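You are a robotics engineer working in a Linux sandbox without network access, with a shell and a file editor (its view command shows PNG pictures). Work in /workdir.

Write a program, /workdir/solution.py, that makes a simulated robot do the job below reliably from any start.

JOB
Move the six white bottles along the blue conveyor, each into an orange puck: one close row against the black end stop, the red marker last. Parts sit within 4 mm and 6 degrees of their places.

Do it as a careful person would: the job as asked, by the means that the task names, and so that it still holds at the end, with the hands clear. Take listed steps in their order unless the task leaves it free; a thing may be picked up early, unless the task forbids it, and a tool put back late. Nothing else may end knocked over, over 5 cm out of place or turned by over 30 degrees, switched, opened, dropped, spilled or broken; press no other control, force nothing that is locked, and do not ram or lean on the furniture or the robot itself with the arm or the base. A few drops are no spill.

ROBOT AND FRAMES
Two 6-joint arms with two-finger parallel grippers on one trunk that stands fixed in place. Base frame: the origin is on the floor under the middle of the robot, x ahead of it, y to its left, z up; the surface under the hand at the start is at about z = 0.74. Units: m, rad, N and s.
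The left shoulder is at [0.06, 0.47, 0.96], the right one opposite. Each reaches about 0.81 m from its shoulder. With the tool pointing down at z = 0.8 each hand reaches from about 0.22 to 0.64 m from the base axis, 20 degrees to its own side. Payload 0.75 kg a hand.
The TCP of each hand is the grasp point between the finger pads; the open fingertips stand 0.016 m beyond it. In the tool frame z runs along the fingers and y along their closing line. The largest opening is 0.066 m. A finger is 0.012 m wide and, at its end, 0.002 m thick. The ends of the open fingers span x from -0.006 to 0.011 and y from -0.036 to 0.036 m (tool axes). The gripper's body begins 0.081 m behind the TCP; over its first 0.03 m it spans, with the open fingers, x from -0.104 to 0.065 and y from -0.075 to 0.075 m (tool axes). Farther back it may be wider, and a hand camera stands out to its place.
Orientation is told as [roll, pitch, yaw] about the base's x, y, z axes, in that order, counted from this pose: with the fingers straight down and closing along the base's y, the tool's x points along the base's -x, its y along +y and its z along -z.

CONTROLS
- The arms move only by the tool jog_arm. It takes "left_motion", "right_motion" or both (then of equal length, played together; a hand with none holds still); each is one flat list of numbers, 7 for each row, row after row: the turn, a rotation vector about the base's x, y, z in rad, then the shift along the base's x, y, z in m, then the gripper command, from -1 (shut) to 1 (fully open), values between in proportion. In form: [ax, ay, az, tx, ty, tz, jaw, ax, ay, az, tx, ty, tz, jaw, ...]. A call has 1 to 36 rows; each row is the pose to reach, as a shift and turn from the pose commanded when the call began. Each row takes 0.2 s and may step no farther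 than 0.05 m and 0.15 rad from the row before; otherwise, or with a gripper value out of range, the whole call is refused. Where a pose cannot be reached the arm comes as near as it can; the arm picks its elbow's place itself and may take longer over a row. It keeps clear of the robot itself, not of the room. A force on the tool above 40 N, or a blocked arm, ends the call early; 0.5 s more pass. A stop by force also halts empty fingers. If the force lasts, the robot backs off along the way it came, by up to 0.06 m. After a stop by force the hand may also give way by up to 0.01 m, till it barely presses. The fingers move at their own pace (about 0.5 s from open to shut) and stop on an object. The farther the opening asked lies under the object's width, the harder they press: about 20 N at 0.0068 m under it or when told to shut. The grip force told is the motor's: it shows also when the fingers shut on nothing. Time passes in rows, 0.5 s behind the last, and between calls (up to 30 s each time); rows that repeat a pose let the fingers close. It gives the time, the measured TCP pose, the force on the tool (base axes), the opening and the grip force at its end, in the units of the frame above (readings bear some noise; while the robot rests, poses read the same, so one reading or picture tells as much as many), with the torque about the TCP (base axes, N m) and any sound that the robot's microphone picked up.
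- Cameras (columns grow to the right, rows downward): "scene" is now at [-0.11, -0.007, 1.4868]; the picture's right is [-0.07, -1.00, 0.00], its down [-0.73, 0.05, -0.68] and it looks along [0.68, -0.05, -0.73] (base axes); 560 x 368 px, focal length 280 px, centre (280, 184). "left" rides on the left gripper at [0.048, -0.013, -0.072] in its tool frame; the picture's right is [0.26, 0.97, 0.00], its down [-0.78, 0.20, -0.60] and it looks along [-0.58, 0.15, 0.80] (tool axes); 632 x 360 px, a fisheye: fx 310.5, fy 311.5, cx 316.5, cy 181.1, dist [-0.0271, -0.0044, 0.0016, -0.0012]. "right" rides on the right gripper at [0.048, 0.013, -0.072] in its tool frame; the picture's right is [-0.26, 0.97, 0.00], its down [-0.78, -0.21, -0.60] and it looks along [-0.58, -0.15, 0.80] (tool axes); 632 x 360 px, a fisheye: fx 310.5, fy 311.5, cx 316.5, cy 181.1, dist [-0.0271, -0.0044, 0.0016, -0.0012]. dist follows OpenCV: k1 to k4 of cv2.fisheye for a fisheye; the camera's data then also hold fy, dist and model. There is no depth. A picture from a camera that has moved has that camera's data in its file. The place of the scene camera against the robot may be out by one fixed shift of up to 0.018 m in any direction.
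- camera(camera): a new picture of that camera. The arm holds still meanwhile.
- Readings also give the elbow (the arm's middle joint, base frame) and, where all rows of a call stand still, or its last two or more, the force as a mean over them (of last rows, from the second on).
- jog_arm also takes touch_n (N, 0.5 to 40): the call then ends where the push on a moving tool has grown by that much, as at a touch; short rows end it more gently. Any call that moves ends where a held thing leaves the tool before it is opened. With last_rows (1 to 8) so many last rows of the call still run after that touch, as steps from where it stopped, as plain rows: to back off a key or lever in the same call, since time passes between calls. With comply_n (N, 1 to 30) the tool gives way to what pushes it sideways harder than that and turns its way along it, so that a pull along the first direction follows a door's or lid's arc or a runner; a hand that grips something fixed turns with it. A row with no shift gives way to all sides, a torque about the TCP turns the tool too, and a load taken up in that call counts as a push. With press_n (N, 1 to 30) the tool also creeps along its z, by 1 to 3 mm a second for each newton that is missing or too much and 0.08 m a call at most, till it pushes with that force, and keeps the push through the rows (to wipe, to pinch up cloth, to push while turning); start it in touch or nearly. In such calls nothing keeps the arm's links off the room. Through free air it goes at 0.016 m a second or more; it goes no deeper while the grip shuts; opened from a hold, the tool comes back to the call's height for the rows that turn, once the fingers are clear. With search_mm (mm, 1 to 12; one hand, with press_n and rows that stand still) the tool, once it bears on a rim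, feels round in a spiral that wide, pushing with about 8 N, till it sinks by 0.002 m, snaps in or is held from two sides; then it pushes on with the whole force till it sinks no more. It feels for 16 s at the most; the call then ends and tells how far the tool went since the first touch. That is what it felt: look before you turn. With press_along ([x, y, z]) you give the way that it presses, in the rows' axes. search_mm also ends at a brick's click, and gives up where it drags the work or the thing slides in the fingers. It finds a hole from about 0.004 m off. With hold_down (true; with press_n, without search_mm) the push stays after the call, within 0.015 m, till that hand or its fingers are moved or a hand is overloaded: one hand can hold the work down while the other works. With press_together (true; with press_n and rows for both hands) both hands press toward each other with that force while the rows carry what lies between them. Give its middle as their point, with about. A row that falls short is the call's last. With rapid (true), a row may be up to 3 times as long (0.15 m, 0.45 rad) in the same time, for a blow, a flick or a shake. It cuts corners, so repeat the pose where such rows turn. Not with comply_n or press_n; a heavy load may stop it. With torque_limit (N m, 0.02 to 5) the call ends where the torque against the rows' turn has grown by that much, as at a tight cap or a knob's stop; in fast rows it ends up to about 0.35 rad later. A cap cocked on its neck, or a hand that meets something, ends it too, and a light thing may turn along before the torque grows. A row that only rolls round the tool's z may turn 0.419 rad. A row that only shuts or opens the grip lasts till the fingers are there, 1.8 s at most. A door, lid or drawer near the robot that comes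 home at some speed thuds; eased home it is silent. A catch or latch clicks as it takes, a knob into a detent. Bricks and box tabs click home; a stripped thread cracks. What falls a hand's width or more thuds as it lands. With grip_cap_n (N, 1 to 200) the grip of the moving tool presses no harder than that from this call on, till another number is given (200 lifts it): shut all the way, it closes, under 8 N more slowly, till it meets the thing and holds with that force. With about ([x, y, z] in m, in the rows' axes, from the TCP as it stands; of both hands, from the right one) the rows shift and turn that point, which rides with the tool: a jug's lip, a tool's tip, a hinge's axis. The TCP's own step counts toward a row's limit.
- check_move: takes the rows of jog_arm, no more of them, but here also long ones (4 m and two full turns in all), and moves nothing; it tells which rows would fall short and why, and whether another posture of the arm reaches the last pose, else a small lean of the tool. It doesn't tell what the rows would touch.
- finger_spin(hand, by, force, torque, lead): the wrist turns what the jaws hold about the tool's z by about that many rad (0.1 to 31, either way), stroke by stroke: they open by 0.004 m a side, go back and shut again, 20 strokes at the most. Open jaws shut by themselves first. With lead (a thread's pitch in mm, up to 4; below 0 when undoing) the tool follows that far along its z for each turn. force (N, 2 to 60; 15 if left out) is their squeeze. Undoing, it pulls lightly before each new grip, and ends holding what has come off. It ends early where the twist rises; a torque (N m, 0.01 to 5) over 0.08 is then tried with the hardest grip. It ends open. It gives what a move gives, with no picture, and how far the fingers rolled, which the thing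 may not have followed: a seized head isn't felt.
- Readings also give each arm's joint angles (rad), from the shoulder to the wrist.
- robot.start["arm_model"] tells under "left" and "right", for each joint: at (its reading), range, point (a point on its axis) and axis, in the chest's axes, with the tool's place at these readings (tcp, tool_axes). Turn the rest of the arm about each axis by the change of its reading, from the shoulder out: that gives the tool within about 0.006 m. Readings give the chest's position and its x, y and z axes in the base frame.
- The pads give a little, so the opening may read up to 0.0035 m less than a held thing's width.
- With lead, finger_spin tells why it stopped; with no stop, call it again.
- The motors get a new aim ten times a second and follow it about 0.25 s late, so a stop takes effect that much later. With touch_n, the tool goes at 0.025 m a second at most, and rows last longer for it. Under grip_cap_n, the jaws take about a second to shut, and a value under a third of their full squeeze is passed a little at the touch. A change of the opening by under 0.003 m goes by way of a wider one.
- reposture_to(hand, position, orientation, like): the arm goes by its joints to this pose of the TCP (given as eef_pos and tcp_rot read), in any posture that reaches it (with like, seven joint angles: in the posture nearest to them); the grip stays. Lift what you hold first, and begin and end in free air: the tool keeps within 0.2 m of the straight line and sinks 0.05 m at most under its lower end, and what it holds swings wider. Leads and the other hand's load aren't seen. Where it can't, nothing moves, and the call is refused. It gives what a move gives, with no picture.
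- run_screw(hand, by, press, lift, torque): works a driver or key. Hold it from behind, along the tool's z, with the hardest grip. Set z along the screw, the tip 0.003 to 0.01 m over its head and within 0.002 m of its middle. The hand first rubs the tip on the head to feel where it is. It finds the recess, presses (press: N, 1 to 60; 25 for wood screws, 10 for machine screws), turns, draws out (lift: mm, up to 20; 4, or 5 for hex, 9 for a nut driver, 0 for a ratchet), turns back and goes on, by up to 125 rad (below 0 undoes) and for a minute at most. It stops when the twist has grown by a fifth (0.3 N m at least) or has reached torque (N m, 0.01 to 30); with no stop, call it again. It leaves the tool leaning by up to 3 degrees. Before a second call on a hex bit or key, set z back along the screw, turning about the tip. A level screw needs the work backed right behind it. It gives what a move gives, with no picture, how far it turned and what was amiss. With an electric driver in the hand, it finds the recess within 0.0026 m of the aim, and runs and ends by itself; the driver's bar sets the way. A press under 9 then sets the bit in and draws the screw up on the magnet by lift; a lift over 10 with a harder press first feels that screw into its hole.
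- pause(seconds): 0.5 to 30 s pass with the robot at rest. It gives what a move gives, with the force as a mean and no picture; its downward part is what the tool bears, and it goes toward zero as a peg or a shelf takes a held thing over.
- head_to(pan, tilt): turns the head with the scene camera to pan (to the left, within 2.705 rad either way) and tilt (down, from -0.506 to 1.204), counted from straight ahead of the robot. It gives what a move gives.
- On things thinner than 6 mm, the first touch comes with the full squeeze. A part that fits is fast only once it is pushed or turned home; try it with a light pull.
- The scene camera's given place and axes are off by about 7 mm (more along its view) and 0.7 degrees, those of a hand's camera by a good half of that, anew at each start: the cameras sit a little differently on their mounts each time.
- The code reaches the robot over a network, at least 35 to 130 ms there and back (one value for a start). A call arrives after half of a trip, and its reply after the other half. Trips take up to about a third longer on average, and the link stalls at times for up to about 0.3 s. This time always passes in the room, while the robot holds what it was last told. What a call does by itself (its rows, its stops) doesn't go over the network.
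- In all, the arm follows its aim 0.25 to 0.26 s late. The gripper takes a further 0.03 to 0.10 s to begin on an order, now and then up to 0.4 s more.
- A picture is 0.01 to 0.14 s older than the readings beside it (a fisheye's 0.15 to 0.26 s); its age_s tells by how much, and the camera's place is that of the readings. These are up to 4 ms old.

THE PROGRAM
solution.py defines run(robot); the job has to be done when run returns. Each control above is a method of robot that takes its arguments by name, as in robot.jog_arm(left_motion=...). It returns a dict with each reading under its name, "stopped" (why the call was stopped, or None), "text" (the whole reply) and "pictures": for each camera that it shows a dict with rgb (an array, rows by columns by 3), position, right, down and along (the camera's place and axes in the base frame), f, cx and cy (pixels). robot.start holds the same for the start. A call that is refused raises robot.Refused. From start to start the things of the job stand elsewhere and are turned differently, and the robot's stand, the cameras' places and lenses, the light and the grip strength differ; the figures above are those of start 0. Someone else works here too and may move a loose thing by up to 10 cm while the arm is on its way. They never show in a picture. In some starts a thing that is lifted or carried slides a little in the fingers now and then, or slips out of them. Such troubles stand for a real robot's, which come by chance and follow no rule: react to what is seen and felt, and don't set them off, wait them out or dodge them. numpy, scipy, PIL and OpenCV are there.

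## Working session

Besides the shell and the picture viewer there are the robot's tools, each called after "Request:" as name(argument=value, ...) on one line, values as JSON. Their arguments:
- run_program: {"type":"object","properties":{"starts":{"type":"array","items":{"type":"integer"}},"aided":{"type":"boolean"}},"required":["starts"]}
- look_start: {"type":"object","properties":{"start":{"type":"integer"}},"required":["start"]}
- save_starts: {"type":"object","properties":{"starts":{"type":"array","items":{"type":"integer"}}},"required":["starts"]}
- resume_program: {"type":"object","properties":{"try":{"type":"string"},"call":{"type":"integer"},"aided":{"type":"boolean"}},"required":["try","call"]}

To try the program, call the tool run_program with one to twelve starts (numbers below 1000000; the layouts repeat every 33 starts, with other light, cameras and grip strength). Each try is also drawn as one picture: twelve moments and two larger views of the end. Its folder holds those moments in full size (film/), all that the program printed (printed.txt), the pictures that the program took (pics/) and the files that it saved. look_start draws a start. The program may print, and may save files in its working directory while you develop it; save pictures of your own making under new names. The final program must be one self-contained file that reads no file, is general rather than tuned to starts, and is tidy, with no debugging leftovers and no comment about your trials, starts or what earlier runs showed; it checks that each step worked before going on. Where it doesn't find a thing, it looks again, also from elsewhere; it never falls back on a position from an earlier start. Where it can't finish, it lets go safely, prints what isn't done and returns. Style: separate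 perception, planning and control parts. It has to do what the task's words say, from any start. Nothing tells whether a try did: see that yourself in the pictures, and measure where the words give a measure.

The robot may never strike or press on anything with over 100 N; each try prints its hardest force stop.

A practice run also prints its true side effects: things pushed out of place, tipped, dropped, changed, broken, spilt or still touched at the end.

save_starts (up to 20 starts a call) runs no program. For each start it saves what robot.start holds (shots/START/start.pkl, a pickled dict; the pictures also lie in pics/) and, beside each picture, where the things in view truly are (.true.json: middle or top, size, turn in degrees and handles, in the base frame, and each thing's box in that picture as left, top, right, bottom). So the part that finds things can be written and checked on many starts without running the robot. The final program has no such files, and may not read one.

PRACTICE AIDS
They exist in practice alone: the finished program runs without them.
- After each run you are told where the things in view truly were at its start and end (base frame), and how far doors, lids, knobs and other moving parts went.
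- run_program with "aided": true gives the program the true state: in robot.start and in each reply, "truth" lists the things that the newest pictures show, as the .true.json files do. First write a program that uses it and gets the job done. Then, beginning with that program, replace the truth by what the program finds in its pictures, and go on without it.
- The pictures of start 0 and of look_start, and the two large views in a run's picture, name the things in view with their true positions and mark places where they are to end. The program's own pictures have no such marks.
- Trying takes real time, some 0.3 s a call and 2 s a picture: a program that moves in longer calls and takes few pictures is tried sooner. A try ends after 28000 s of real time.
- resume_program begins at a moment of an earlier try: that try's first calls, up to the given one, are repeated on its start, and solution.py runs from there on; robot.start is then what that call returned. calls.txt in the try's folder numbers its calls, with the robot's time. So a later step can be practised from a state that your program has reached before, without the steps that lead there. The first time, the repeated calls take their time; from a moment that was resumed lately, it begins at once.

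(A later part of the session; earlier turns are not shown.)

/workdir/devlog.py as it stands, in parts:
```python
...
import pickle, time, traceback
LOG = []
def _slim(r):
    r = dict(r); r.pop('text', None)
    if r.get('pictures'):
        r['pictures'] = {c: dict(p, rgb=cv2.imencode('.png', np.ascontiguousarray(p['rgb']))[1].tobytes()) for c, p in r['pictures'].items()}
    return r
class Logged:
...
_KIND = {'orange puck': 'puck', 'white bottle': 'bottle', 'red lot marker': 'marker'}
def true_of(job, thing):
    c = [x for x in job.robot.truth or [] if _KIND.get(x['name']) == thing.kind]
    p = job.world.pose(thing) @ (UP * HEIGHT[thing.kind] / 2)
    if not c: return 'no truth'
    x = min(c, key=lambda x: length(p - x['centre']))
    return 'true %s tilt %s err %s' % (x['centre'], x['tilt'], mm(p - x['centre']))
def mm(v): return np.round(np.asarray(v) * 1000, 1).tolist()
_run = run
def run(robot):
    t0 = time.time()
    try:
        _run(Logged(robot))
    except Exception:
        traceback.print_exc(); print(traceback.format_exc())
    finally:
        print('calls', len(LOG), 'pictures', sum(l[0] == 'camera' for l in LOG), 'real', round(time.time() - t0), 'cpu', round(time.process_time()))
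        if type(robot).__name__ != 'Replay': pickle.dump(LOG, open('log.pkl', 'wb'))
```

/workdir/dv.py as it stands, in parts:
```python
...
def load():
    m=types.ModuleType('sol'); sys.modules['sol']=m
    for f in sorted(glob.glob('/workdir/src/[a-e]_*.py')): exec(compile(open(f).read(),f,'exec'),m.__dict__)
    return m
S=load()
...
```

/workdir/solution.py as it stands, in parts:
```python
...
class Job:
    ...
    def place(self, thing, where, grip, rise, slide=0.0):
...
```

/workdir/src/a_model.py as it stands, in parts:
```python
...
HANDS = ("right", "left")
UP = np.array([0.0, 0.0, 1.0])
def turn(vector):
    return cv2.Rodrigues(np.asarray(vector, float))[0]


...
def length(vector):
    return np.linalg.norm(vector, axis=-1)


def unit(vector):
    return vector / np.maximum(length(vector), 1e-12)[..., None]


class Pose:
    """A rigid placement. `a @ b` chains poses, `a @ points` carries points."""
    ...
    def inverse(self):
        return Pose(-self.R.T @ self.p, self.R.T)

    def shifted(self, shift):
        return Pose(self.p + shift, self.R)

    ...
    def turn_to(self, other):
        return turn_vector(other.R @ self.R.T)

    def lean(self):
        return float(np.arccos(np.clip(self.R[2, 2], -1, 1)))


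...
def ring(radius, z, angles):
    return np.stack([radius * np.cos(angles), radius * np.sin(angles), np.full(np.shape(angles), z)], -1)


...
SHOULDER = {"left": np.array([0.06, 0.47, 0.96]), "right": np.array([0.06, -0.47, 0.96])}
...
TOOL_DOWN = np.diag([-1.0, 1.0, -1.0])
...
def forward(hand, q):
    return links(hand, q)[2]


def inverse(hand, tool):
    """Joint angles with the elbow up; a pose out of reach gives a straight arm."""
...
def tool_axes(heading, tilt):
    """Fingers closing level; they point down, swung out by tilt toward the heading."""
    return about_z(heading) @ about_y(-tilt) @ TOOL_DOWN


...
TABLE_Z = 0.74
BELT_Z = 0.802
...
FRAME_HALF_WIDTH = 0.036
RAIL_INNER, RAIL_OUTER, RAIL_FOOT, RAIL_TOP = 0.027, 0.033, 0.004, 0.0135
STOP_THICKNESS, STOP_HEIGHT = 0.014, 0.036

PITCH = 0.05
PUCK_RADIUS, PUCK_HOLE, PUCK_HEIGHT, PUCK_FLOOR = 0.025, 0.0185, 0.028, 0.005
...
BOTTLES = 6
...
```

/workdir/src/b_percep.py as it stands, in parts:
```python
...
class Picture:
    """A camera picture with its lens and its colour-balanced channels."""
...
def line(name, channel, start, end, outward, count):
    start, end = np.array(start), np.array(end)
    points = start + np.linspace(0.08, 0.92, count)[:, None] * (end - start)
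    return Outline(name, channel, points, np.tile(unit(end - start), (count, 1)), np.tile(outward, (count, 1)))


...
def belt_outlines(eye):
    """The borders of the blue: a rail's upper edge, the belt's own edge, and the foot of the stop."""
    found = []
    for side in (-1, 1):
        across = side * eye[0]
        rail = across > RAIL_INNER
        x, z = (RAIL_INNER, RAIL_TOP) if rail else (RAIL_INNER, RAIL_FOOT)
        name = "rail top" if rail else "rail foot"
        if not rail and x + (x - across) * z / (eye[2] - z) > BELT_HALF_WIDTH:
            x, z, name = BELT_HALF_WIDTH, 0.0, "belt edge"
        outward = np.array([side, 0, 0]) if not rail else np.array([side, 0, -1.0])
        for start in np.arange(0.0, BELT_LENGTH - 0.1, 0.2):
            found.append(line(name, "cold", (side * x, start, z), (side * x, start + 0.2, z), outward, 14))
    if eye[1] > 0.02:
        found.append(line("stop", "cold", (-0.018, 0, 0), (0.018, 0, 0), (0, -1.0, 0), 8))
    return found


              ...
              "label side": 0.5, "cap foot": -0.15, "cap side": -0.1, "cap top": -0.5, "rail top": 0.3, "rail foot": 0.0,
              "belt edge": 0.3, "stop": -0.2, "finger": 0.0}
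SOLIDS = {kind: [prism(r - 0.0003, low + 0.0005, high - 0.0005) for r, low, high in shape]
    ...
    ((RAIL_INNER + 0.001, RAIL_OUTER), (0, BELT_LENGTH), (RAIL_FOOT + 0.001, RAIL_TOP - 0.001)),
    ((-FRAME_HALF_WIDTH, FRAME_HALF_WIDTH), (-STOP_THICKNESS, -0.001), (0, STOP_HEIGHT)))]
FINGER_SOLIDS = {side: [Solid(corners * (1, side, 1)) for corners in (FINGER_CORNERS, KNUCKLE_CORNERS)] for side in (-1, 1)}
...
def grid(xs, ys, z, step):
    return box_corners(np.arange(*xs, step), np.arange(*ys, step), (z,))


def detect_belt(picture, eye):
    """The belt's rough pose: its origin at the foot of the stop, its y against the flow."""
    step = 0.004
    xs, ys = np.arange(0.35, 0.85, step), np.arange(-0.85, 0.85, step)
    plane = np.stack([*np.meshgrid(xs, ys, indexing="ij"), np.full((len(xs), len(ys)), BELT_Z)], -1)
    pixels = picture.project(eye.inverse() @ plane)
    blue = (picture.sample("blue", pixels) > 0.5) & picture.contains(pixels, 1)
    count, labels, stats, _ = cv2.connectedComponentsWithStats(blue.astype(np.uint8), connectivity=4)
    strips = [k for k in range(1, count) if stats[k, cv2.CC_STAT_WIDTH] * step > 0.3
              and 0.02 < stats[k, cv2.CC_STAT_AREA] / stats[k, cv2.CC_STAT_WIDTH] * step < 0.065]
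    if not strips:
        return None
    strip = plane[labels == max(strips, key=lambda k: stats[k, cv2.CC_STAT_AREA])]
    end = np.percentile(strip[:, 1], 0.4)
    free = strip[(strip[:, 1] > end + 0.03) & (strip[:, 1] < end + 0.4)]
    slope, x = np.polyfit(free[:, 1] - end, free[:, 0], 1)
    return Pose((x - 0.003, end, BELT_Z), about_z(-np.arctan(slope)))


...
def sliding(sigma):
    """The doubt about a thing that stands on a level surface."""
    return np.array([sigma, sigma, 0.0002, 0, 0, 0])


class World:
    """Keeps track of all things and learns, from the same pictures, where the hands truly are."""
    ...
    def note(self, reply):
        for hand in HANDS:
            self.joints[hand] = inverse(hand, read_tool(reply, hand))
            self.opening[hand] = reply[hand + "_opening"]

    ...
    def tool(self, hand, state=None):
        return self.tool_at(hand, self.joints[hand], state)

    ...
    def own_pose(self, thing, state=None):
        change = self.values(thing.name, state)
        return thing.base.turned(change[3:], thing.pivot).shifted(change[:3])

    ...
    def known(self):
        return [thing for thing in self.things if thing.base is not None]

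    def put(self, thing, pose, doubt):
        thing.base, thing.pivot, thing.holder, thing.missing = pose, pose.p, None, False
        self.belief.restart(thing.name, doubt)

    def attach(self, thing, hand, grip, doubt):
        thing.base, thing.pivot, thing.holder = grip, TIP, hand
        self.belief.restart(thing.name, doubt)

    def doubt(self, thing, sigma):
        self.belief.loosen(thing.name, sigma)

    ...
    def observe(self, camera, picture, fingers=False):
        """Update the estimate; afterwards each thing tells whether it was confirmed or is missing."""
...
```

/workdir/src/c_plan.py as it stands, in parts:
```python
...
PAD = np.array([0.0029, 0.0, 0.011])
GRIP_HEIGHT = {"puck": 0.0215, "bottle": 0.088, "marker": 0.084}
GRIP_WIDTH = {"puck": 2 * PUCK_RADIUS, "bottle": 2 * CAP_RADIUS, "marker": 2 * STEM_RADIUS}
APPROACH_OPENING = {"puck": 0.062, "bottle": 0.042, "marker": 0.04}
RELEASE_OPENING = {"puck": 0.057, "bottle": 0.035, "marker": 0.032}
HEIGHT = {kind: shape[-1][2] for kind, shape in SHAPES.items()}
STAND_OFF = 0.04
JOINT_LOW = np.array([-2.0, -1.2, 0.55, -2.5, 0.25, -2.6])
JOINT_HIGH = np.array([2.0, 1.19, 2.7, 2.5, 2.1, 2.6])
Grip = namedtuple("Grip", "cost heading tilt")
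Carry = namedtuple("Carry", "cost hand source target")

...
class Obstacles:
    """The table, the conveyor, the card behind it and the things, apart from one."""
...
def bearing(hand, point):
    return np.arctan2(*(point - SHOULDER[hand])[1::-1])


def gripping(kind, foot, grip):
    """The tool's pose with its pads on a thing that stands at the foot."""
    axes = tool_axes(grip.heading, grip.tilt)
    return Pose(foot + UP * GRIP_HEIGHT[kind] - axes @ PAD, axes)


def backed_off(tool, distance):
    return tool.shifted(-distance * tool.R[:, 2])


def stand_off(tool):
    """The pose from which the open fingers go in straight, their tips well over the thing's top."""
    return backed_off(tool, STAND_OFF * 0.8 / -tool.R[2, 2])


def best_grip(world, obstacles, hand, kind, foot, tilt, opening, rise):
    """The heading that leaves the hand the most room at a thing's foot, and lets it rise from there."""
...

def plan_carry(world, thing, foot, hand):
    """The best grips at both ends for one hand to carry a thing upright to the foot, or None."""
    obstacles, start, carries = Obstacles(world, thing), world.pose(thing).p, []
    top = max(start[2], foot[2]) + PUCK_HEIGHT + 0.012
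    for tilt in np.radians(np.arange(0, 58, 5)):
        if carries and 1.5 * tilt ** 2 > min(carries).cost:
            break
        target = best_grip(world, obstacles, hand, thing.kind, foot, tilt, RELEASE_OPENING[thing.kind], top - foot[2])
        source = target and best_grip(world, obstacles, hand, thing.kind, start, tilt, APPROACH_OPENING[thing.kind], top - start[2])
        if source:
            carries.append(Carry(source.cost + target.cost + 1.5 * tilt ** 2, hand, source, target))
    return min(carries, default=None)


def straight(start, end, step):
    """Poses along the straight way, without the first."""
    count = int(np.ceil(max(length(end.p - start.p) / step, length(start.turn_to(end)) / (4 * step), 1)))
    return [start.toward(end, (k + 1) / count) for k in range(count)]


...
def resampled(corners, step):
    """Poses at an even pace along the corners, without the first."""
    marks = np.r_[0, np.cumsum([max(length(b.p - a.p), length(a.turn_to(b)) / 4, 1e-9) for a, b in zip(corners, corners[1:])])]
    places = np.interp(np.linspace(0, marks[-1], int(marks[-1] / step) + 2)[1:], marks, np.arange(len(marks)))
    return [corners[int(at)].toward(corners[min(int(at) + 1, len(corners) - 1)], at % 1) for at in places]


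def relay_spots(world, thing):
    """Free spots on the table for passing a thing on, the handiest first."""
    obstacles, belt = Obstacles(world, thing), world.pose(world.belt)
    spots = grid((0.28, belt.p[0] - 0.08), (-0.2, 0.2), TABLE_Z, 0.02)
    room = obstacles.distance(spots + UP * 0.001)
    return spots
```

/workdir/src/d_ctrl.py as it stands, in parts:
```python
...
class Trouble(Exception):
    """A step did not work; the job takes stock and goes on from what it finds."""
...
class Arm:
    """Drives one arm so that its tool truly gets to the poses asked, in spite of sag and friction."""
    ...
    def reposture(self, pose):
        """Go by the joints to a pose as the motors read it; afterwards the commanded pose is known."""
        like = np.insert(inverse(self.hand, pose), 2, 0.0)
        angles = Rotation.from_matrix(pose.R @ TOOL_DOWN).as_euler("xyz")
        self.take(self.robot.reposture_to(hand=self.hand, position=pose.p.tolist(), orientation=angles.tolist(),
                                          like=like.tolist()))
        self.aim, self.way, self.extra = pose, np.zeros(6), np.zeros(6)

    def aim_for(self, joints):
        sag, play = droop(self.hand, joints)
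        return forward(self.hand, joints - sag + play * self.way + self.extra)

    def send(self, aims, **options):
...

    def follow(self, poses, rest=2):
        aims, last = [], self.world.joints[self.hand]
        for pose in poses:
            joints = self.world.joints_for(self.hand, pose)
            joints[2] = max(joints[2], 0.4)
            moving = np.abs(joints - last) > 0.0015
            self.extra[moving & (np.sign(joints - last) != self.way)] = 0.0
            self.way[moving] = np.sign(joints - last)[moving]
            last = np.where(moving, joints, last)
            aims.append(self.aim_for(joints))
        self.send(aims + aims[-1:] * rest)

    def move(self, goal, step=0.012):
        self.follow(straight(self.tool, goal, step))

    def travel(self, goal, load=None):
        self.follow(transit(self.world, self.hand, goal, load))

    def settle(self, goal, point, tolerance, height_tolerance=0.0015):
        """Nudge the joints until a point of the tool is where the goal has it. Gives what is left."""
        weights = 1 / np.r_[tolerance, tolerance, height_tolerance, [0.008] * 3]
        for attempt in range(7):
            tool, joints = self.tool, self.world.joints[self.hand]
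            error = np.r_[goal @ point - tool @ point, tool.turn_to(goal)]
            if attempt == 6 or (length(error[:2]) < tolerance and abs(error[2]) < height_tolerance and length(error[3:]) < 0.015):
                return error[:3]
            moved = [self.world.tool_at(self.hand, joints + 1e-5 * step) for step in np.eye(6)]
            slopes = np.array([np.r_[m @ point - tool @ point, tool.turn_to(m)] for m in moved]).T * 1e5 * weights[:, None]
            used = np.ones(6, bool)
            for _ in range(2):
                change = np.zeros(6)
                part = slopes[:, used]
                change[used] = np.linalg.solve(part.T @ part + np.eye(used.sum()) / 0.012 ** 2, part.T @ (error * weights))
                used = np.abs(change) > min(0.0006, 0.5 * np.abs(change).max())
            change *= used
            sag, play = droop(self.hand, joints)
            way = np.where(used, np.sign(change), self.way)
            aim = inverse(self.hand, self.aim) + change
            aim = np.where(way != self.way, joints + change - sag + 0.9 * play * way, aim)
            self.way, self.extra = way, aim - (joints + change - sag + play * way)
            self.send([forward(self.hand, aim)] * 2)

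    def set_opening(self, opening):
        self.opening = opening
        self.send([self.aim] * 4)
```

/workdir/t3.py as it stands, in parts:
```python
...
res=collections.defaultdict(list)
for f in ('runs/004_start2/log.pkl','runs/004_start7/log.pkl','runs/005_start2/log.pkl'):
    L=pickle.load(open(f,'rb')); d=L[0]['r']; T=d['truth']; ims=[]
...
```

View /workdir/v/a.png

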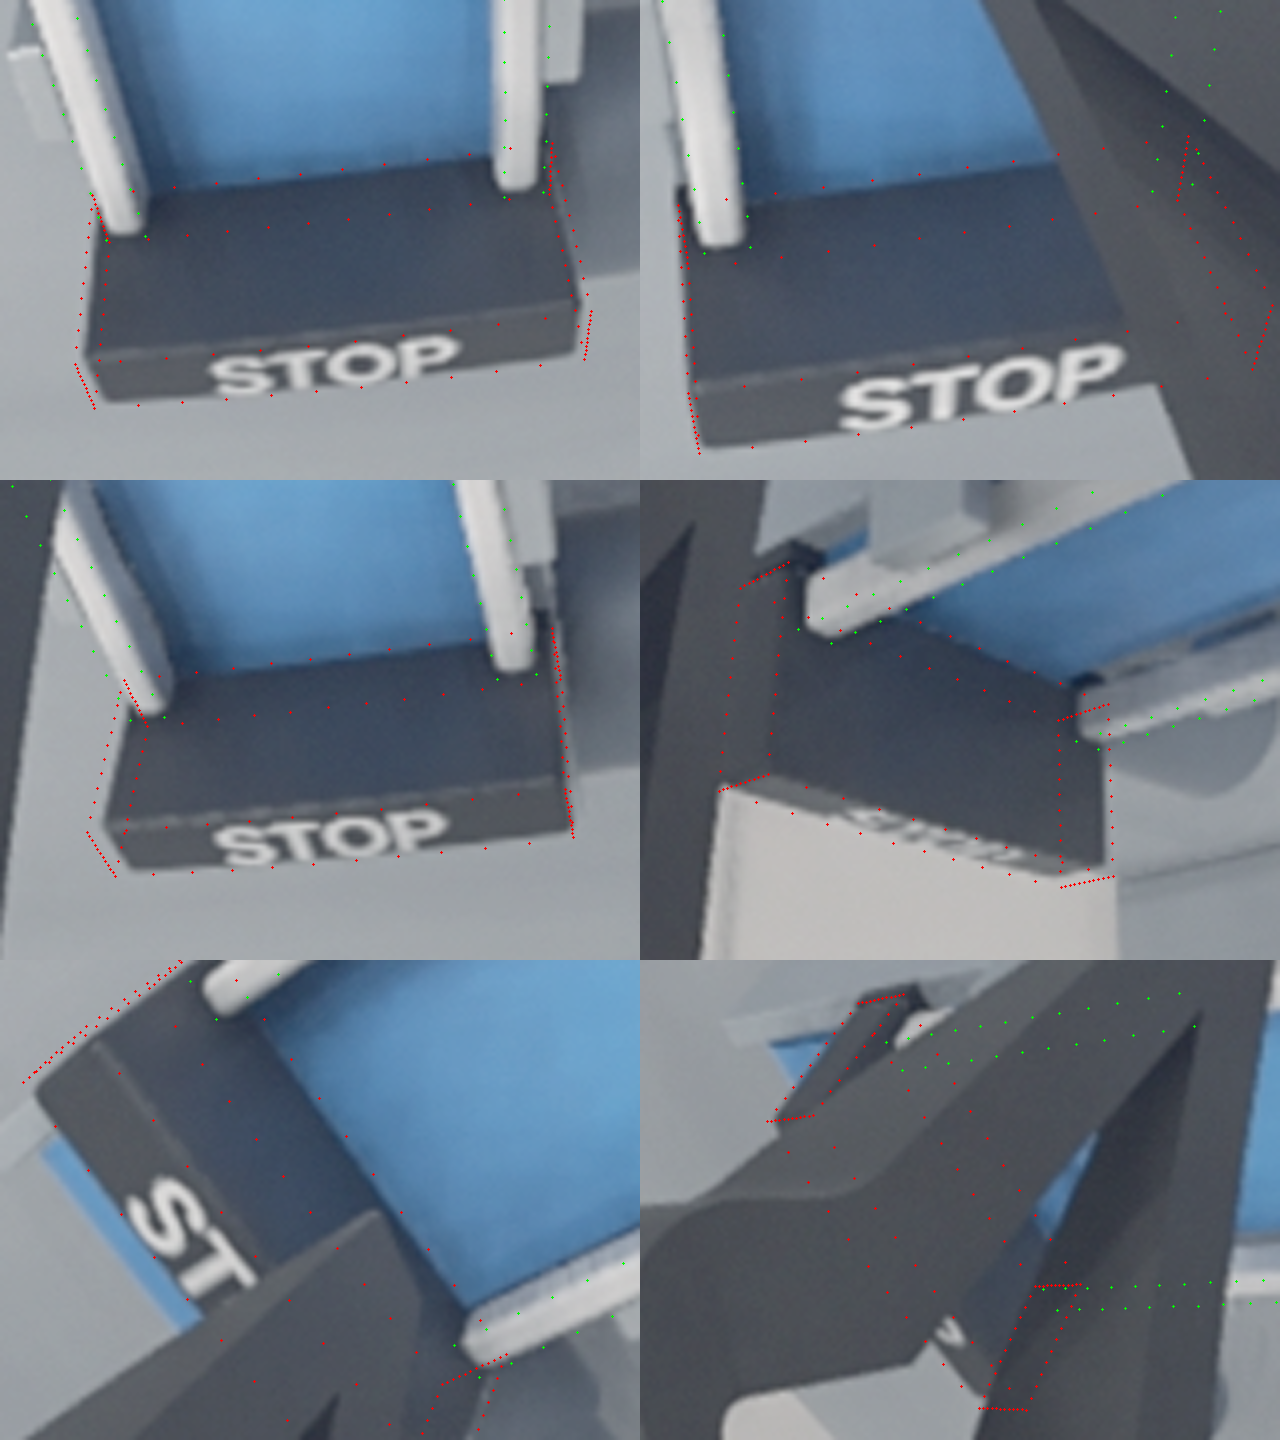

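```bash
cd /workdir; python3 - <<'E'
s=open('src/a_model.py').read()
s=s.replace('STOP_THICKNESS, STOP_HEIGHT = 0.014, 0.036','STOP_THICKNESS, STOP_GAP, STOP_HEIGHT = 0.012, 0.0035, 0.0352')
s=s.replace('0.027, 0.033, 0.004, 0.0135','0.027, 0.0325, 0.004, 0.013')
open('src/a_model.py','w').write(s)
s=open('src/b_percep.py').read()
s=s.replace('''    if eye[1] > 0.02:
        found.append(line("stop", "cold", (-0.018, 0, 0), (0.018, 0, 0), (0, -1.0, 0), 8))
''','''    if eye[1] > 0.01:
        found.append(line("stop foot", "cold", (-0.018, 0, STOP_GAP), (0.018, 0, STOP_GAP), (0, -1.0, 1.0), 8))
    for y, outward, shown in ((0.0, 1.0, eye[1] < -0.003), (-STOP_THICKNESS, -1.0, eye[1] > -STOP_THICKNESS)):
        if shown:
            found.append(line("stop top", "dark", (-0.033, y, STOP_HEIGHT), (0.033, y, STOP_HEIGHT), (0, outward, 1.0), 10))
''')
s=s.replace('"stop": -0.2,','"stop foot": -0.2, "stop top": -0.2,')
s=s.replace('''    ((-FRAME_HALF_WIDTH, FRAME_HALF_WIDTH), (-STOP_THICKNESS, -0.001), (0, STOP_HEIGHT)))]''','''    ((-FRAME_HALF_WIDTH, FRAME_HALF_WIDTH), (0.001 - STOP_THICKNESS, -0.001), (STOP_GAP, STOP_HEIGHT - 0.001)))]''')
s=s.replace('''the belt's own edge, and the foot of the stop."""''','''the belt's own edge, and the stop."""''')
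s=s.replace('''    return Pose((x - 0.003, end, BELT_Z)''','''    return Pose((x - 0.003, end + 0.004, BELT_Z)''')
open('src/b_percep.py','w').write(s)

s=open('src/c_plan.py').read()
a=s.index('def plan_carry'); b=s.index('def straight')
s=s[:a]+'''def plan_carry(world, thing, start, foot, hand):
    """The best grips at both ends for one hand to carry a thing upright from start to foot, or None."""
    obstacles, carries = Obstacles(world, thing), []
    top = max(start[2], foot[2]) + PUCK_HEIGHT + 0.012
    least = max(least_tilt(hand, start), least_tilt(hand, foot))
    for tilt in np.radians(np.arange(0, 58, 5)):
        if carries and tilt_cost(tilt) + 0.3 > min(carries).cost:
            break
        if tilt < least - 0.15:
            continue
        target = best_grip(world, obstacles, hand, thing.kind, foot, tilt, RELEASE_OPENING[thing.kind], top - foot[2])
        source = target and best_grip(world, obstacles, hand, thing.kind, start, tilt, APPROACH_OPENING[thing.kind], top - start[2])
        if source:
            carries.append(Carry(source.cost + target.cost + tilt_cost(tilt), hand, source, target, foot))
    return min(carries, default=None)


def relay_spots(world, thing, foot, giver, taker):
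    """Free spots on the table that suit both hands, the handiest first and not close together."""
    start, belt = world.pose(thing).p, world.pose(world.belt).p
    spots = grid((0.28, belt[0] - 0.085), (-0.25, 0.26), TABLE_Z, 0.015)
    others = np.array([world.pose(other).p for other in world.known() if other is not thing])
    others = others[others[:, 2] < BELT_Z - 0.02]
    room = length(spots[:, None] - others).min(axis=1) if len(others) else np.ones(len(spots))
    cost = 1.5 * (length(spots - start) + length(spots - foot)) + 12 * np.maximum(0.12 - room, 0)
    for hand, end in ((giver, start), (taker, foot)):
        here, there = least_tilt(hand, spots), least_tilt(hand, end)
        cost += tilt_cost(np.maximum(here, there)) + 0.5 * np.maximum(there - here - 0.3, 0)
    usable = (room > 0.07) & (length(spots - start) > 0.05)
    spots, cost, chosen = spots[usable], cost[usable], []
    for spot in spots[np.argsort(cost)]:
        if all(length(spot - other) > 0.05 for other in chosen):
            chosen.append(spot)
    return chosen


def plan_route(world, thing, foot):
    """The first carry of the best way to the foot: direct, or by way of the table and the other hand."""
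    start = world.pose(thing).p
    direct = min(filter(None, (plan_carry(world, thing, start, foot, hand) for hand in HANDS)), default=None)
    if direct and direct.cost < RELAY_COST:
        return direct
    routes = [(direct.cost, direct)] if direct else []
    giver, taker = (min(HANDS, key=lambda hand: length(end - SHOULDER[hand])) for end in (start, foot))
    for count, spot in enumerate(relay_spots(world, thing, foot, giver, taker)[:8]):
        if count >= 2 and routes:
            break
        second = plan_carry(world, thing, spot, foot, taker)
        first = second and plan_carry(world, thing, start, spot, giver)
        if first:
            routes.append((first.cost + second.cost + RELAY_COST / 2, first))
    return min(routes, key=lambda route: route[0])[1] if routes else None


'''+s[b:]
s=s[:s.rindex('\n\ndef relay_spots')]
s=s.replace('"cost hand source target")','"cost hand source target foot")')
s=s.replace('''def gripping(''','''def least_tilt(hand, point):
    """About how far the fingers must swing outward to reach a point."""
    return np.arcsin(np.clip((length((point - SHOULDER[hand])[..., :2]) - 0.575) / 0.21, 0, 1))


def tilt_cost(tilt):
    return 1.5 * tilt ** 2


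def gripping(''')
s=s.replace('STAND_OFF = 0.04\n','STAND_OFF = 0.032\nRELAY_COST = 2.0\n').replace('STAND_OFF * 0.8 /','STAND_OFF /')
open('src/c_plan.py','w').write(s)

s=open('src/d_ctrl.py').read()
s=s.replace('''            self.way, self.extra = way, aim - (joints + change - sag + play * way)
            self.send([forward(self.hand, aim)] * 2)
''','''            self.way, self.extra = way, np.clip(aim - (joints + change - sag + play * way), -0.012, 0.012)
            self.send([self.aim_for(joints + change)])
''')
s=s.replace('''        self.send([self.aim] * 4)
''','''        self.send([self.aim] * 3)
''')
s=s.replace('def follow(self, poses, rest=2):','def follow(self, poses, rest=1):')
s+='''

def sideways(vector):
    return length(vector[:2])


def held_doubt(shift, pivot):
    """A held thing slides along the pads and pivots about the closing line, but hardly otherwise."""
    return np.array([shift, 0.0002, shift, 0.003, pivot, 0.003])


class Hands:
    """Looking, picking up and setting down, each with its checks."""

    def __init__(self, robot):
        self.robot, self.world = robot, World(robot.start)
        self.arms = {hand: Arm(robot, self.world, hand) for hand in HANDS}
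        self.active = None

    def look(self, camera):
        self.world.observe(camera, Picture(self.robot.camera(camera=camera)["pictures"][camera]))

    def rest_pose(self, hand, wide):
        side = np.sign(SHOULDER[hand][1])
        return Pose((0.3, 0.55 * side, 1.1), TOOL_DOWN) if wide else Pose((0.38, 0.4 * side, 0.99), tool_axes(-0.3 * side, 0))

    def use(self, hand):
        """Give one arm the workspace."""
        if self.active not in (None, hand):
            self.arms[self.active].travel(self.rest_pose(self.active, False))
        self.active = hand
        return self.arms[hand]

    def park(self):
        for hand, arm in self.arms.items():
            pose = self.rest_pose(hand, True)
            if arm.aim is None or length(arm.tool.p - pose.p) > 0.05:
                if arm.aim is not None:
                    arm.travel(pose)
                arm.reposture(pose)
        self.active = None

    def view(self, hand, spot, swing, tilt, distance):
        """Look at a spot with a hand's camera."""
        arm = self.use(hand)
        axes = tool_axes(bearing(hand, spot) + swing, tilt)
        eye = Pose(R=axes) @ self.world.mounts[hand]
        arm.travel(Pose(spot - distance * unit(eye.R[:, 2] + 0.3 * axes[:, 2]) - eye.p, axes))
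        self.look(hand)

    def pick(self, thing, hand, grip):
        arm, world, kind = self.use(hand), self.world, thing.kind
        arm.opening = APPROACH_OPENING[kind]
        expected = world.pose(thing).p
        arm.travel(stand_off(gripping(kind, expected, grip)))
        self.look(hand)
        standing = world.pose(thing)
        if not thing.confirmed or length(standing.p - expected) > 0.009:
            raise Trouble(f"{thing.name} is not where it was")
        goal = gripping(kind, standing.p, grip)
        arm.follow(resampled([arm.tool, backed_off(goal, 0.026), goal], 0.009))
        if length(goal @ PAD - arm.tool @ PAD) > 0.007 or length(arm.settle(goal, PAD, 0.0012)) > 0.004:
            world.doubt(thing, sliding(0.005))
            raise Trouble(f"the fingers did not get round {thing.name}")
        arm.set_opening(0.0)
        if abs(world.opening[hand] + 0.001 - GRIP_WIDTH[kind]) > 0.004:
            world.doubt(thing, sliding(0.01))
            raise Trouble(f"the fingers missed {thing.name}")
        own = arm.tool.inverse() @ standing
        own = own.shifted((0, -(own @ (UP * GRIP_HEIGHT[kind]))[1], 0))
        world.attach(thing, hand, own, held_doubt(0.001, 0.01) + (0, 0.0002, 0, 0.005, 0, 0.005))

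    def holding(self, thing, foot, grip):
        """The tool's pose at which the held thing stands upright at the foot."""
        own, axes = self.world.own_pose(thing), tool_axes(grip.heading, grip.tilt)
        axes = turn(np.cross(axes @ own.R[:, 2], UP)) @ axes
        return Pose(foot - axes @ own.p, axes)

    def inspect_load(self, thing):
        """Measure how the thing sits in the fingers, and the place under it."""
        hand = thing.holder
        picture = Picture(self.robot.camera(camera=hand)["pictures"][hand])
        for shift, pivot in ((0.001, 0.02), (0.004, 0.12)):
            self.world.doubt(thing, held_doubt(shift, pivot))
            self.world.observe(hand, picture)
            if thing.confirmed:
                return
        raise Trouble(f"{thing.name} sits badly in the fingers")

    def lower(self, thing, foot, grip, step):
        """Take the held thing's foot to a point; gives by how much it stays above it."""
        arm = self.arms[thing.holder]
        arm.move(self.holding(thing, foot, grip), step)
        return self.world.pose(thing).p[2] - foot[2]

    def thread(self, thing, where, grip, rim, tolerance):
        """Bring the held thing's foot in below a rim that stands so high round its place."""
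        arm, world = self.arms[thing.holder], self.world
        for offset in [np.zeros(3)] * 2 + list(ring(2 * tolerance, 0.0, np.radians([0, 180, 60, 240, 120, 300]))):
            arm.travel(self.holding(thing, where() + UP * (rim + 0.012), grip), thing)
            self.inspect_load(thing)
            goal = self.holding(thing, where() + offset + UP * (rim + 0.0025), grip)
            arm.move(goal, 0.005)
            arm.settle(goal, world.own_pose(thing).p, tolerance)
            if self.lower(thing, where() + offset + UP * (rim - 0.007), grip, 0.003) < 0.0035:
                return
        raise Trouble(f"{thing.name} does not go in")

    def let_go(self, thing, foot):
        """Set the held thing down at the foot's height, open, draw back and see that it stands."""
        hand, world = thing.holder, self.world
        arm = self.arms[hand]
        here = world.pose(thing).p
        arm.move(arm.tool.shifted(UP * (foot[2] - here[2] - 0.002)), 0.006)
        here = world.pose(thing).p
        arm.set_opening(RELEASE_OPENING[thing.kind])
        world.put(thing, Pose((*here[:2], foot[2])), sliding(0.002))
        arm.move(stand_off(arm.tool))
        self.look(hand)
        if not thing.confirmed:
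            raise Trouble(f"{thing.name} is not seen where it was set down")

    def set_on_table(self, thing, foot, grip):
        self.arms[thing.holder].travel(self.holding(thing, foot + UP * 0.014, grip), thing)
        self.inspect_load(thing)
        self.lower(thing, foot + UP * 0.003, grip, 0.005)
        self.let_go(thing, foot)

    def set_in_puck(self, bottle, puck, grip):
        def where():
            return self.world.pose(puck).p + UP * PUCK_FLOOR

        self.thread(bottle, where, grip, PUCK_HEIGHT - PUCK_FLOOR, 0.0006)
        self.let_go(bottle, where())

    def set_in_row(self, thing, slot, gap, grip):
        """Lower it between the rails a little upstream of its slot, then slide it up to what stands there."""
        arm, upstream = self.arms[thing.holder], self.world.pose(self.world.belt).R[:, 1]
        self.thread(thing, lambda: slot() + gap * upstream, grip, RAIL_TOP, 0.0009)
        arm.follow(resampled([arm.tool] + [self.holding(thing, slot() + UP * 0.003 + ahead * upstream, grip)
                                           for ahead in (gap - 0.002, -0.002)], 0.003))
        self.let_go(thing, slot())
'''
open('src/d_ctrl.py','w').write(s)
E
cat > src/e_job.py <<'E'


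# ======================================================================================
# The job
# ======================================================================================


class Job:
    def __init__(self, robot):
        self.robot, self.hands = robot, Hands(robot)
        self.world = self.hands.world

    def lane(self, thing):
        """A thing's foot in the belt's frame: across, upstream of the stop, and up."""
        return self.world.pose(self.world.belt).inverse() @ self.world.pose(thing).p

    def on_belt(self, things):
        standing = [thing for thing in things if thing.base is not None and not thing.missing and self.lane(thing)[2] > -0.02]
        return sorted(standing, key=lambda thing: self.lane(thing)[1])

    def bottle_in(self, puck):
        return next((bottle for bottle in self.on_belt(self.world.bottles)
                     if sideways(self.lane(bottle) - self.lane(puck)) < 0.01), None)

    def slot_after(self, neighbour):
        along = self.lane(neighbour)[1] + PITCH if neighbour else PUCK_RADIUS
        return self.world.pose(self.world.belt) @ (0.0, along, 0.0)

    def begin(self):
        hands, world = self.hands, self.world
        for hand in HANDS:
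            world.observe(hand, Picture(self.robot.start["pictures"][hand]), fingers=True)
        hands.park()
        self.robot.head_to(pan=0.0, tilt=0.8)
        self.robot.pause(seconds=0.5)
        hands.look("scene")
        belt = world.pose(world.belt)
        middle = np.array([belt.p[0] - 0.13, 0.0, TABLE_Z])
        hands.view("left", belt @ (-0.03, 0.66, 0.0), 0.5, 0.0, 0.22)
        hands.view("left", middle + (0, 0.08, 0), -0.4, 0.0, 0.28)
        hands.view("right", middle + (0, 0.04, 0), 0.4, 0.0, 0.28)
        hands.view("right", belt @ (0.0, 0.03, 0.0), -1.2, 0.0, 0.19)

    def bring(self, thing, foot, finish):
        """Carry a thing to the foot and finish with it there, or take it half way for the other hand."""
        carry = plan_route(self.world, thing, foot)
        if carry is None:
            raise Trouble(f"{thing.name} is out of reach")
        self.hands.pick(thing, carry.hand, carry.source)
        if carry.foot is foot:
            finish(carry.target)
        else:
            self.hands.set_on_table(thing, carry.foot, carry.target)

    def add_to_row(self, thing, neighbour):
        gap = 0.005 if neighbour else 0.009
        self.bring(thing, self.slot_after(neighbour) + (0, gap / 2, 0),
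                   lambda grip: self.hands.set_in_row(thing, lambda: self.slot_after(neighbour), gap, grip))

    def step(self):
        """Do the next piece of the job; False once there is none left."""
        world = self.world
        row = self.on_belt(world.pucks)
        empty = [puck for puck in row if not self.bottle_in(puck)]
        if len(row) < BOTTLES:
            spare = [puck for puck in world.pucks if puck not in row and puck.base is not None and not puck.missing]
            if not spare:
                raise Trouble("a puck is not to be seen")
            self.add_to_row(min(spare, key=lambda puck: length(world.pose(puck).p - SHOULDER["right"])), row[-1] if row else None)
        elif empty:
            loaded = [self.bottle_in(puck) for puck in row]
            spare = [bottle for bottle in world.bottles if bottle not in loaded and bottle.base is not None and not bottle.missing]
            if not spare:
                raise Trouble("a bottle is not to be seen")
            bottle, puck = min(spare, key=lambda bottle: (self.lane(bottle)[2] > -0.02, -self.lane(bottle)[1])), empty[-1]
            self.bring(bottle, world.pose(puck).p + UP * PUCK_FLOOR, lambda grip: self.hands.set_in_puck(bottle, puck, grip))
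        elif not self.on_belt([world.marker]):
            self.add_to_row(world.marker, row[-1])
        else:
            return False
        return True

    def recover(self):
        hands, world = self.hands, self.world
        arm = hands.arms[hands.active]
        for thing in world.things:
            if thing.holder:
                here = world.pose(thing).p
                if world.opening[thing.holder] > GRIP_WIDTH[thing.kind] - 0.005 and "stopped" not in self.trouble:
                    raise RuntimeError("still holding")
                world.put(thing, Pose((*here[:2], BELT_Z if abs(self.lane(thing)[0]) < 0.03 else TABLE_Z)), sliding(0.02))
        hands.look(arm.hand)
        arm.set_opening(max(arm.opening, 0.05))
        arm.move(backed_off(arm.tool, 0.03).shifted(UP * 0.03))
        arm.reposture(arm.aim)
        self.robot.pause(seconds=1.0)
        hands.look(arm.hand)
        hands.look(arm.hand)
        if any(thing.missing for thing in world.things):
            hands.park()
            hands.look("scene")
            hands.look("scene")

    def run(self):
        self.begin()
        troubles = 0
        while troubles < 6:
            try:
                if not self.step():
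                    break
            except Trouble as trouble:
                print("TROUBLE", trouble)
                self.trouble = str(trouble)
                troubles += 1
                if self.hands.active:
                    self.recover()
        self.hands.park()


def run(robot):
    Job(robot).run()
E
python3 - <<'E'
s=open('/workdir/devlog.py').read()
a=s.index('def true_of'); b=s.index('_run = run')
s=s[:a]+'''def mm(v): return np.round(np.asarray(v) * 1000, 1).tolist()
def true_of(robot, world, thing):
    c = [x for x in robot.truth or [] if _KIND.get(x['name']) == thing.kind]
    p = world.pose(thing) @ (UP * HEIGHT[thing.kind] / 2)
    if not c: return 'est %s' % mm(p)
    x = min(c, key=lambda x: length(p - x['centre']))
    return 'true %s t%s err %s' % ([round(v * 1000) for v in x['centre']], x['tilt'], mm(p - x['centre']))
def _wrap(owner, name, after, before=None):
    f = owner[name] if isinstance(owner, dict) else getattr(owner, name)
    def g(*a, **k):
        b = before(*a, **k) if before else None
        r = f(*a, **k)
        after(r, b, *a, **k)
        return r
    if isinstance(owner, dict): owner[name] = g
    else: setattr(owner, name, g)
_R = {}
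def _st(w): return ''.join('-' if t.base is None else 'C' if t.confirmed else 'M' if t.missing else '.' for t in w.things)
def _obs(r, b, w, cam, pic, fingers=False):
    if not fingers:
        print('  ', _R['r'].n, 'look', cam, _st(w), mm(w.pose(w.belt).p) if w.belt.base is not None else None)
        if 'hook' in _R: _R['hook'](w, cam, pic)
_wrap(World, 'observe', _obs)
_wrap(globals(), 'plan_route', lambda r, b, w, t, foot: print(_R['r'].n, t.name, mm(w.pose(t).p), '->', r and (r.hand, mm(r.foot), round(float(r.cost), 2), np.degrees([r.source.heading, r.target.heading, r.target.tilt]).round().tolist())))
def _held(w): return next((t for t in w.things if t.holder), None)
def _tr(w): return true_of(_R['r'], w, _held(w)) if _held(w) else ''
_wrap(Arm, 'settle', lambda r, b, a, goal, point, *_: print('   settle', b[1], mm(r), a.robot.n - b[0], _tr(a.world)), lambda a, goal, point, *_: (a.robot.n, mm(goal @ point - a.tool @ point)))
_wrap(Hands, 'pick', lambda r, b, h, t, hand, g: print('   gripped', h.world.opening[hand], h.arms[hand].reply[hand + '_grasp_force'], _tr(h.world)))
_wrap(Hands, 'inspect_load', lambda r, b, h, t: print('   held shift', mm(h.world.own_pose(t).p - b.p), 'turn', np.degrees(b.turn_to(h.world.own_pose(t))).round(1).tolist(), 'lean %.1f' % np.degrees(h.world.pose(t).lean()), _tr(h.world)), lambda h, t: h.world.own_pose(t))
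_wrap(Hands, 'lower', lambda r, b, h, t, foot, *_: print('   lower', mm(h.world.pose(t).p - foot), _tr(h.world), h.arms[t.holder].reply[t.holder + '_wrist_force']))
_wrap(Hands, 'let_go', lambda r, b, h, t, foot: print('   placed', true_of(h.robot, h.world, t), 'was', b), lambda h, t, foot: _tr(h.world))
'''+s[b:]
s=s.replace("_run(Logged(robot))","_R['r'] = Logged(robot); _run(_R['r'])").replace("traceback.print_exc(); ","")
s=s.replace("pickle.dump(LOG, open('log.pkl', 'wb'))","pickle.dump(LOG, open('log.pkl', 'wb'))\n        _out.close(); _print('done')")
s=s.replace("LOG = []\n","LOG = []\n_print = print\n_out = open('out.txt', 'w')\ndef print(*a): _print(*a, file=_out, flush=True)\n")
open('/workdir/devlog.py','w').write(s)
E
cat > build.sh <<'E'
cd /workdir; if [ "$1" = final ]; then cat src/[a-e]_*.py > solution.py; else cat src/[a-e]_*.py devlog.py > solution.py; fi; python3 -m py_compile solution.py; wc -l solution.py
E
sh build.sh
cat > t4.py <<'E'
from dv import *
L=pickle.load(open('runs/004_start2/log.pkl','rb')); d=L[0]['r']
for dx,dy in ((0,0),(0,-0.1),(0.05,0.05),(0.05,0.1)):
  w=S.World(d)
  for h in S.HANDS: w.observe(h,S.Picture(d['pictures'][h]),fingers=True)
  for e in L[1:5]:
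    w.note(e['r']); w.observe(e['kind'],S.Picture(e['p']['pictures'][e['kind']]))
  for t in w.things+[w.belt]: t.base=t.base.shifted((dx,dy,0)); t.pivot=t.base.p
  j=S.Job.__new__(S.Job); j.world=w
  def bring(thing,foot,fin):
    t0=time.time(); c=S.plan_route(w,thing,foot); print(thing.name,w.pose(thing).p*1000,c and (c.hand,c.foot*1000,round(float(c.cost),2),np.degrees([c.source.heading,c.target.heading,c.target.tilt])),'%.1f'%(time.time()-t0))
    w.put(thing,S.Pose(c.foot-([0,0.0025,0] if thing.kind!='bottle' else [0,0,0])),S.sliding(0.001))
  j.bring=bring; print(w.pose(w.belt).p)
  for i in range(30):
    if not j.step(): break
E
python3 t4.py
```

```text
1442 solution.py
[ 0.6 -0.4  0.8]
puck 2 [ 361.2 -167.9  740. ] ('right', array([ 565.7, -362.8,  802. ]), 0.65, array([45.1, 72. ,  0. ])) 0.4
puck 3 [ 459.  -234.5  740. ] ('right', array([ 565.7, -312.8,  802. ]), 0.51, array([20.5, 47.3,  0. ])) 0.3
puck 1 [389.3 -82.5 740. ] ('right', array([ 565.7, -262.8,  802. ]), 0.55, array([49.6, 52.3,  0. ])) 0.3
puck 4 [309.  21. 740.] ('right', array([ 565.8, -212.8,  802. ]), 0.48, array([63.1, 47. ,  0. ])) 0.3
puck 5 [487.8 -96.  740. ] ('right', array([ 565.8, -162.8,  802. ]), 0.83, array([ 1.2, 51.3,  5. ])) 0.4
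puck 6 [450.9  79.4 740. ] ('right', array([ 565.8, -112.8,  802. ]), 1.74, array([54.6, 55.2, 25. ])) 0.3
bottle 4 [570.  395.8 802. ] ('left', array([385.,  50., 740.]), 0.0, array([ -8.3, -52.3,   0. ])) 0.2
bottle 4 [385.  50. 740.] ('right', array([ 565.8, -115.3,  807. ]), 0.1, array([58., 35., 15.])) 0.0
bottle 6 [568.2 344.  802. ] ('left', array([370.,  35., 740.]), 0.0, array([ -3.9, -54.5,   0. ])) 0.2
bottle 6 [370.  35. 740.] ('right', array([ 565.8, -165.3,  807. ]), 0.05, array([58.5, 31.1, 10. ])) 0.0
bottle 5 [567.2 291.6 802. ] ('left', array([370., -25., 740.]), 0.05, array([-19.4, -57.9,  10. ])) 0.3
bottle 5 [370. -25. 740.] ('right', array([ 565.8, -215.3,  807. ]), 0.01, array([55.1, 26.7,  0. ])) 0.1
bottle 2 [569.2 238.7 802. ] ('left', array([370., -25., 740.]), 0.05, array([-24.4, -57.9,  10. ])) 0.3
bottle 2 [370. -25. 740.] ('right', array([ 565.7, -265.3,  807. ]), 0.0, array([55.1, 22. ,  0. ])) 0.1
bottle 3 [567.3 186.4 802. ] ('left', array([415.,   5., 740.]), 0.05, array([-29.2, -52.6,  10. ])) 0.3
bottle 3 [415.   5. 740.] ('right', array([ 565.7, -315.3,  807. ]), 0.05, array([53.2, 17. , 10. ])) 0.1
bottle 1 [569.5 133.5 802. ] ('left', array([385., -40., 740.]), 0.1, array([-33.4, -57.5,  15. ])) 0.3
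bottle 1 [385. -40. 740.] ('right', array([ 565.7, -365.3,  807. ]), 0.0, array([52.9, 11.7,  0. ])) 0.1
marker [463.7 175.1 740. ] ('left', array([565.9, -62.8, 802. ]), 1.18, array([-16.1, -46.5,  50. ])) 0.1
[ 0.6 -0.5  0.8]
puck 2 [ 361.2 -267.9  740. ] ('right', array([ 565.7, -462.8,  802. ]), 0.7, array([33.9, 70.8,  0. ])) 0.4
puck 3 [ 459.  -334.5  740. ] ('right', array([ 565.7, -412.8,  802. ]), 0.47, array([ 18.8, -43.5,  10. ])) 0.3
puck 1 [ 389.3 -182.5  740. ] ('right', array([ 565.7, -362.8,  802. ]), 0.58, array([41.1, 52. ,  0. ])) 0.3
puck 4 [309. -79. 740.] ('right', array([ 565.8, -312.8,  802. ]), 0.51, array([57.5, 47.3,  0. ])) 0.3
puck 5 [ 487.8 -196.   740. ] ('right', array([ 565.8, -262.8,  802. ]), 0.92, array([ 2.6, 52.3,  5. ])) 0.6
puck 6 [450.9 -20.6 740. ] ('right', array([ 565.8, -212.8,  802. ]), 0.54, array([ 49., -43.,  15.])) 0.3
bottle 4 [570.  295.8 802. ] ('left', array([355.,  20., 740.]), 0.0, array([ -8.9, -56.8,   0. ])) 0.3
bottle 4 [355.  20. 740.] ('right', array([ 565.8, -215.3,  807. ]), 0.01, array([59. , 26.7,  5. ])) 0.1
bottle 6 [568.2 244.  802. ] ('left', array([355.,  20., 740.]), 0.0, array([-34. , -56.8,   0. ])) 0.3
bottle 6 [355.  20. 740.] ('right', array([ 565.8, -265.3,  807. ]), 0.01, array([59., 22.,  5.])) 0.1
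bottle 5 [567.2 191.6 802. ] ('left', array([355.,  20., 740.]), 0.01, array([-28.8, -56.8,   5. ])) 0.3
bottle 5 [355.  20. 740.] ('right', array([ 565.8, -315.3,  807. ]), 0.01, array([59., 17.,  5.])) 0.1
bottle 2 [569.2 138.7 802. ] ('left', array([400., -40., 740.]), 0.1, array([-33. , -56.3,  15. ])) 0.3
bottle 2 [400. -40. 740.] ('right', array([ 565.7, -365.3,  807. ]), 0.0, array([51.7, 11.7,  0. ])) 0.1
bottle 3 [567.3  86.4 802. ] ('left', array([430., -40., 740.]), 0.19, array([-37.1, -54. ,  20. ])) 0.3
bottle 3 [430. -40. 740.] ('right', array([ 565.7, -415.3,  807. ]), 0.0, array([49.3,  6.2,  0. ])) 0.1
bottle 1 [569.5  33.5 802. ] ('right', array([ 565.7, -465.3,  807. ]), 0.8, array([44.7, 30.5, 40. ])) 0.1
marker [463.7  75.1 740. ] ('right', array([ 565.9, -162.8,  802. ]), 0.44, array([53.5,  1.3, 30. ])) 0.1
[ 0.6 -0.3  0.8]
puck 2 [ 411.2 -117.9  740. ] ('right', array([ 615.7, -312.8,  802. ]), 0.61, array([45.1, 65.8,  0. ])) 0.4
puck 3 [ 509.  -184.5  740. ] ('right', array([ 615.7, -262.8,  802. ]), 0.74, array([22.4, 50.5,  5. ])) 0.4
puck 1 [439.3 -32.5 740. ] ('right', array([ 615.7, -212.8,  802. ]), 0.84, array([ 39.1, -45.2,  25. ])) 0.3
puck 4 [359.  71. 740.] ('right', array([ 615.8, -162.8,  802. ]), 1.05, array([61.1, 48.9, 15. ])) 0.3
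puck 5 [537.8 -46.  740. ] ('right', array([ 615.8, -112.8,  802. ]), 1.55, array([11.6, 52.7, 25. ])) 0.2
puck 6 [500.9 129.4 740. ] ('left', array([445.,  95., 740.]), 0.01, array([-17.7, -44.2,   0. ])) 0.5
puck 6 [445.   92.5 740. ] ('right', array([615.8, -62.8, 802. ]), 2.07, array([55.6, 56.2, 30. ])) 0.7
bottle 4 [620.  445.8 802. ] ('left', array([445.,  95., 740.]), 0.0, array([ -2.5, -44.2,   0. ])) 0.2
bottle 4 [445.  95. 740.] ('right', array([615.8, -65.3, 807. ]), 0.56, array([55.7, 36.1, 35. ])) 0.0
bottle 6 [618.2 394.  802. ] ('left', array([460.,  50., 740.]), 0.01, array([ -7.7, -46.4,   5. ])) 0.2
bottle 6 [460.  50. 740.] ('right', array([ 615.8, -115.3,  807. ]), 0.29, array([52.4, 32.5, 25. ])) 0.0
bottle 5 [617.2 341.6 802. ] ('left', array([415.,  50., 740.]), 0.01, array([-13. , -49.8,   5. ])) 0.2
bottle 5 [415.  50. 740.] ('right', array([ 615.8, -165.3,  807. ]), 0.18, array([55.7, 28.7, 20. ])) 0.0
bottle 2 [619.2 288.7 802. ] ('left', array([400.,  35., 740.]), 0.05, array([-18., -52.,  10.])) 0.3
bottle 2 [400.  35. 740.] ('right', array([ 615.7, -215.3,  807. ]), 0.1, array([56. , 24.6, 15. ])) 0.0
bottle 3 [617.3 236.4 802. ] ('left', array([430., -10., 740.]), 0.1, array([-22.7, -52.4,  15. ])) 0.2
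bottle 3 [430. -10. 740.] ('right', array([ 615.7, -265.3,  807. ]), 0.05, array([51.2, 20.2, 10. ])) 0.0
bottle 1 [619.5 183.5 802. ] ('left', array([400., -55., 740.]), 0.18, array([-27.1, -57.1,  20. ])) 0.2
bottle 1 [400. -55. 740.] ('right', array([ 615.7, -315.3,  807. ]), 0.01, array([50.7, 15.6,  5. ])) 0.1
marker [513.7 225.1 740. ] ('left', array([615.9, -12.8, 802. ]), 1.18, array([-58.4, -41. ,  50. ])) 0.0
[ 0.6 -0.3  0.8]
puck 2 [411.2 -67.9 740. ] ('right', array([ 615.7, -262.8,  802. ]), 0.83, array([48.9, 70.5,  5. ])) 0.4
puck 3 [ 509.  -134.5  740. ] ('right', array([ 615.7, -212.8,  802. ]), 0.85, array([ 16.8, -45.2,  25. ])) 0.3
puck 1 [439.3  17.5 740. ] ('right', array([ 615.7, -162.8,  802. ]), 1.05, array([52.1, 48.9, 15. ])) 0.3
puck 4 [359. 121. 740.] ('right', array([ 615.8, -112.8,  802. ]), 1.52, array([63.2, 52.7, 25. ])) 0.2
puck 5 [537.8   4.  740. ] ('right', array([615.8, -62.8, 802. ]), 2.12, array([14.8, 56.2, 30. ])) 0.8
puck 6 [500.9 179.4 740. ] ('left', array([615.8, -12.8, 802. ]), 1.53, array([ -3.4, -41. ,  45. ])) 0.1
bottle 4 [620.  495.8 802. ] ('left', array([615.8, -15.3, 807. ]), 1.19, array([-27.4, -41.1,  50. ])) 0.0
bottle 6 [618.2 444.  802. ] ('left', array([445.,  95., 740.]), 0.0, array([ -2.7, -44.2,   0. ])) 0.2
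bottle 6 [445.  95. 740.] ('right', array([615.8, -65.3, 807. ]), 0.56, array([55.7, 36.1, 35. ])) 0.0
bottle 5 [617.2 391.6 802. ] ('left', array([415.,  80., 740.]), 0.01, array([ -8. , -47.7,   0. ])) 0.2
bottle 5 [415.  80. 740.] ('right', array([ 615.8, -115.3,  807. ]), 0.29, array([57.2, 32.5, 25. ])) 0.0
bottle 2 [619.2 338.7 802. ] ('left', array([415.,  50., 740.]), 0.01, array([-13.2, -49.8,   5. ])) 0.2
bottle 2 [415.  50. 740.] ('right', array([ 615.7, -165.3,  807. ]), 0.18, array([55.7, 28.7, 20. ])) 0.0
bottle 3 [617.3 286.4 802. ] ('left', array([400.,  35., 740.]), 0.05, array([-18.2, -52. ,  10. ])) 0.3
bottle 3 [400.  35. 740.] ('right', array([ 615.7, -215.3,  807. ]), 0.1, array([56. , 24.6, 15. ])) 0.0
bottle 1 [619.5 233.5 802. ] ('left', array([430., -10., 740.]), 0.1, array([-22.9, -52.4,  15. ])) 0.2
bottle 1 [430. -10. 740.] ('right', array([ 615.7, -265.3,  807. ]), 0.05, array([51.2, 20.2, 10. ])) 0.0
marker [513.7 275.1 740. ] ('left', array([615.9,  37.2, 802. ]), 0.77, array([  6.8, -37.9,  40. ])) 0.0
```

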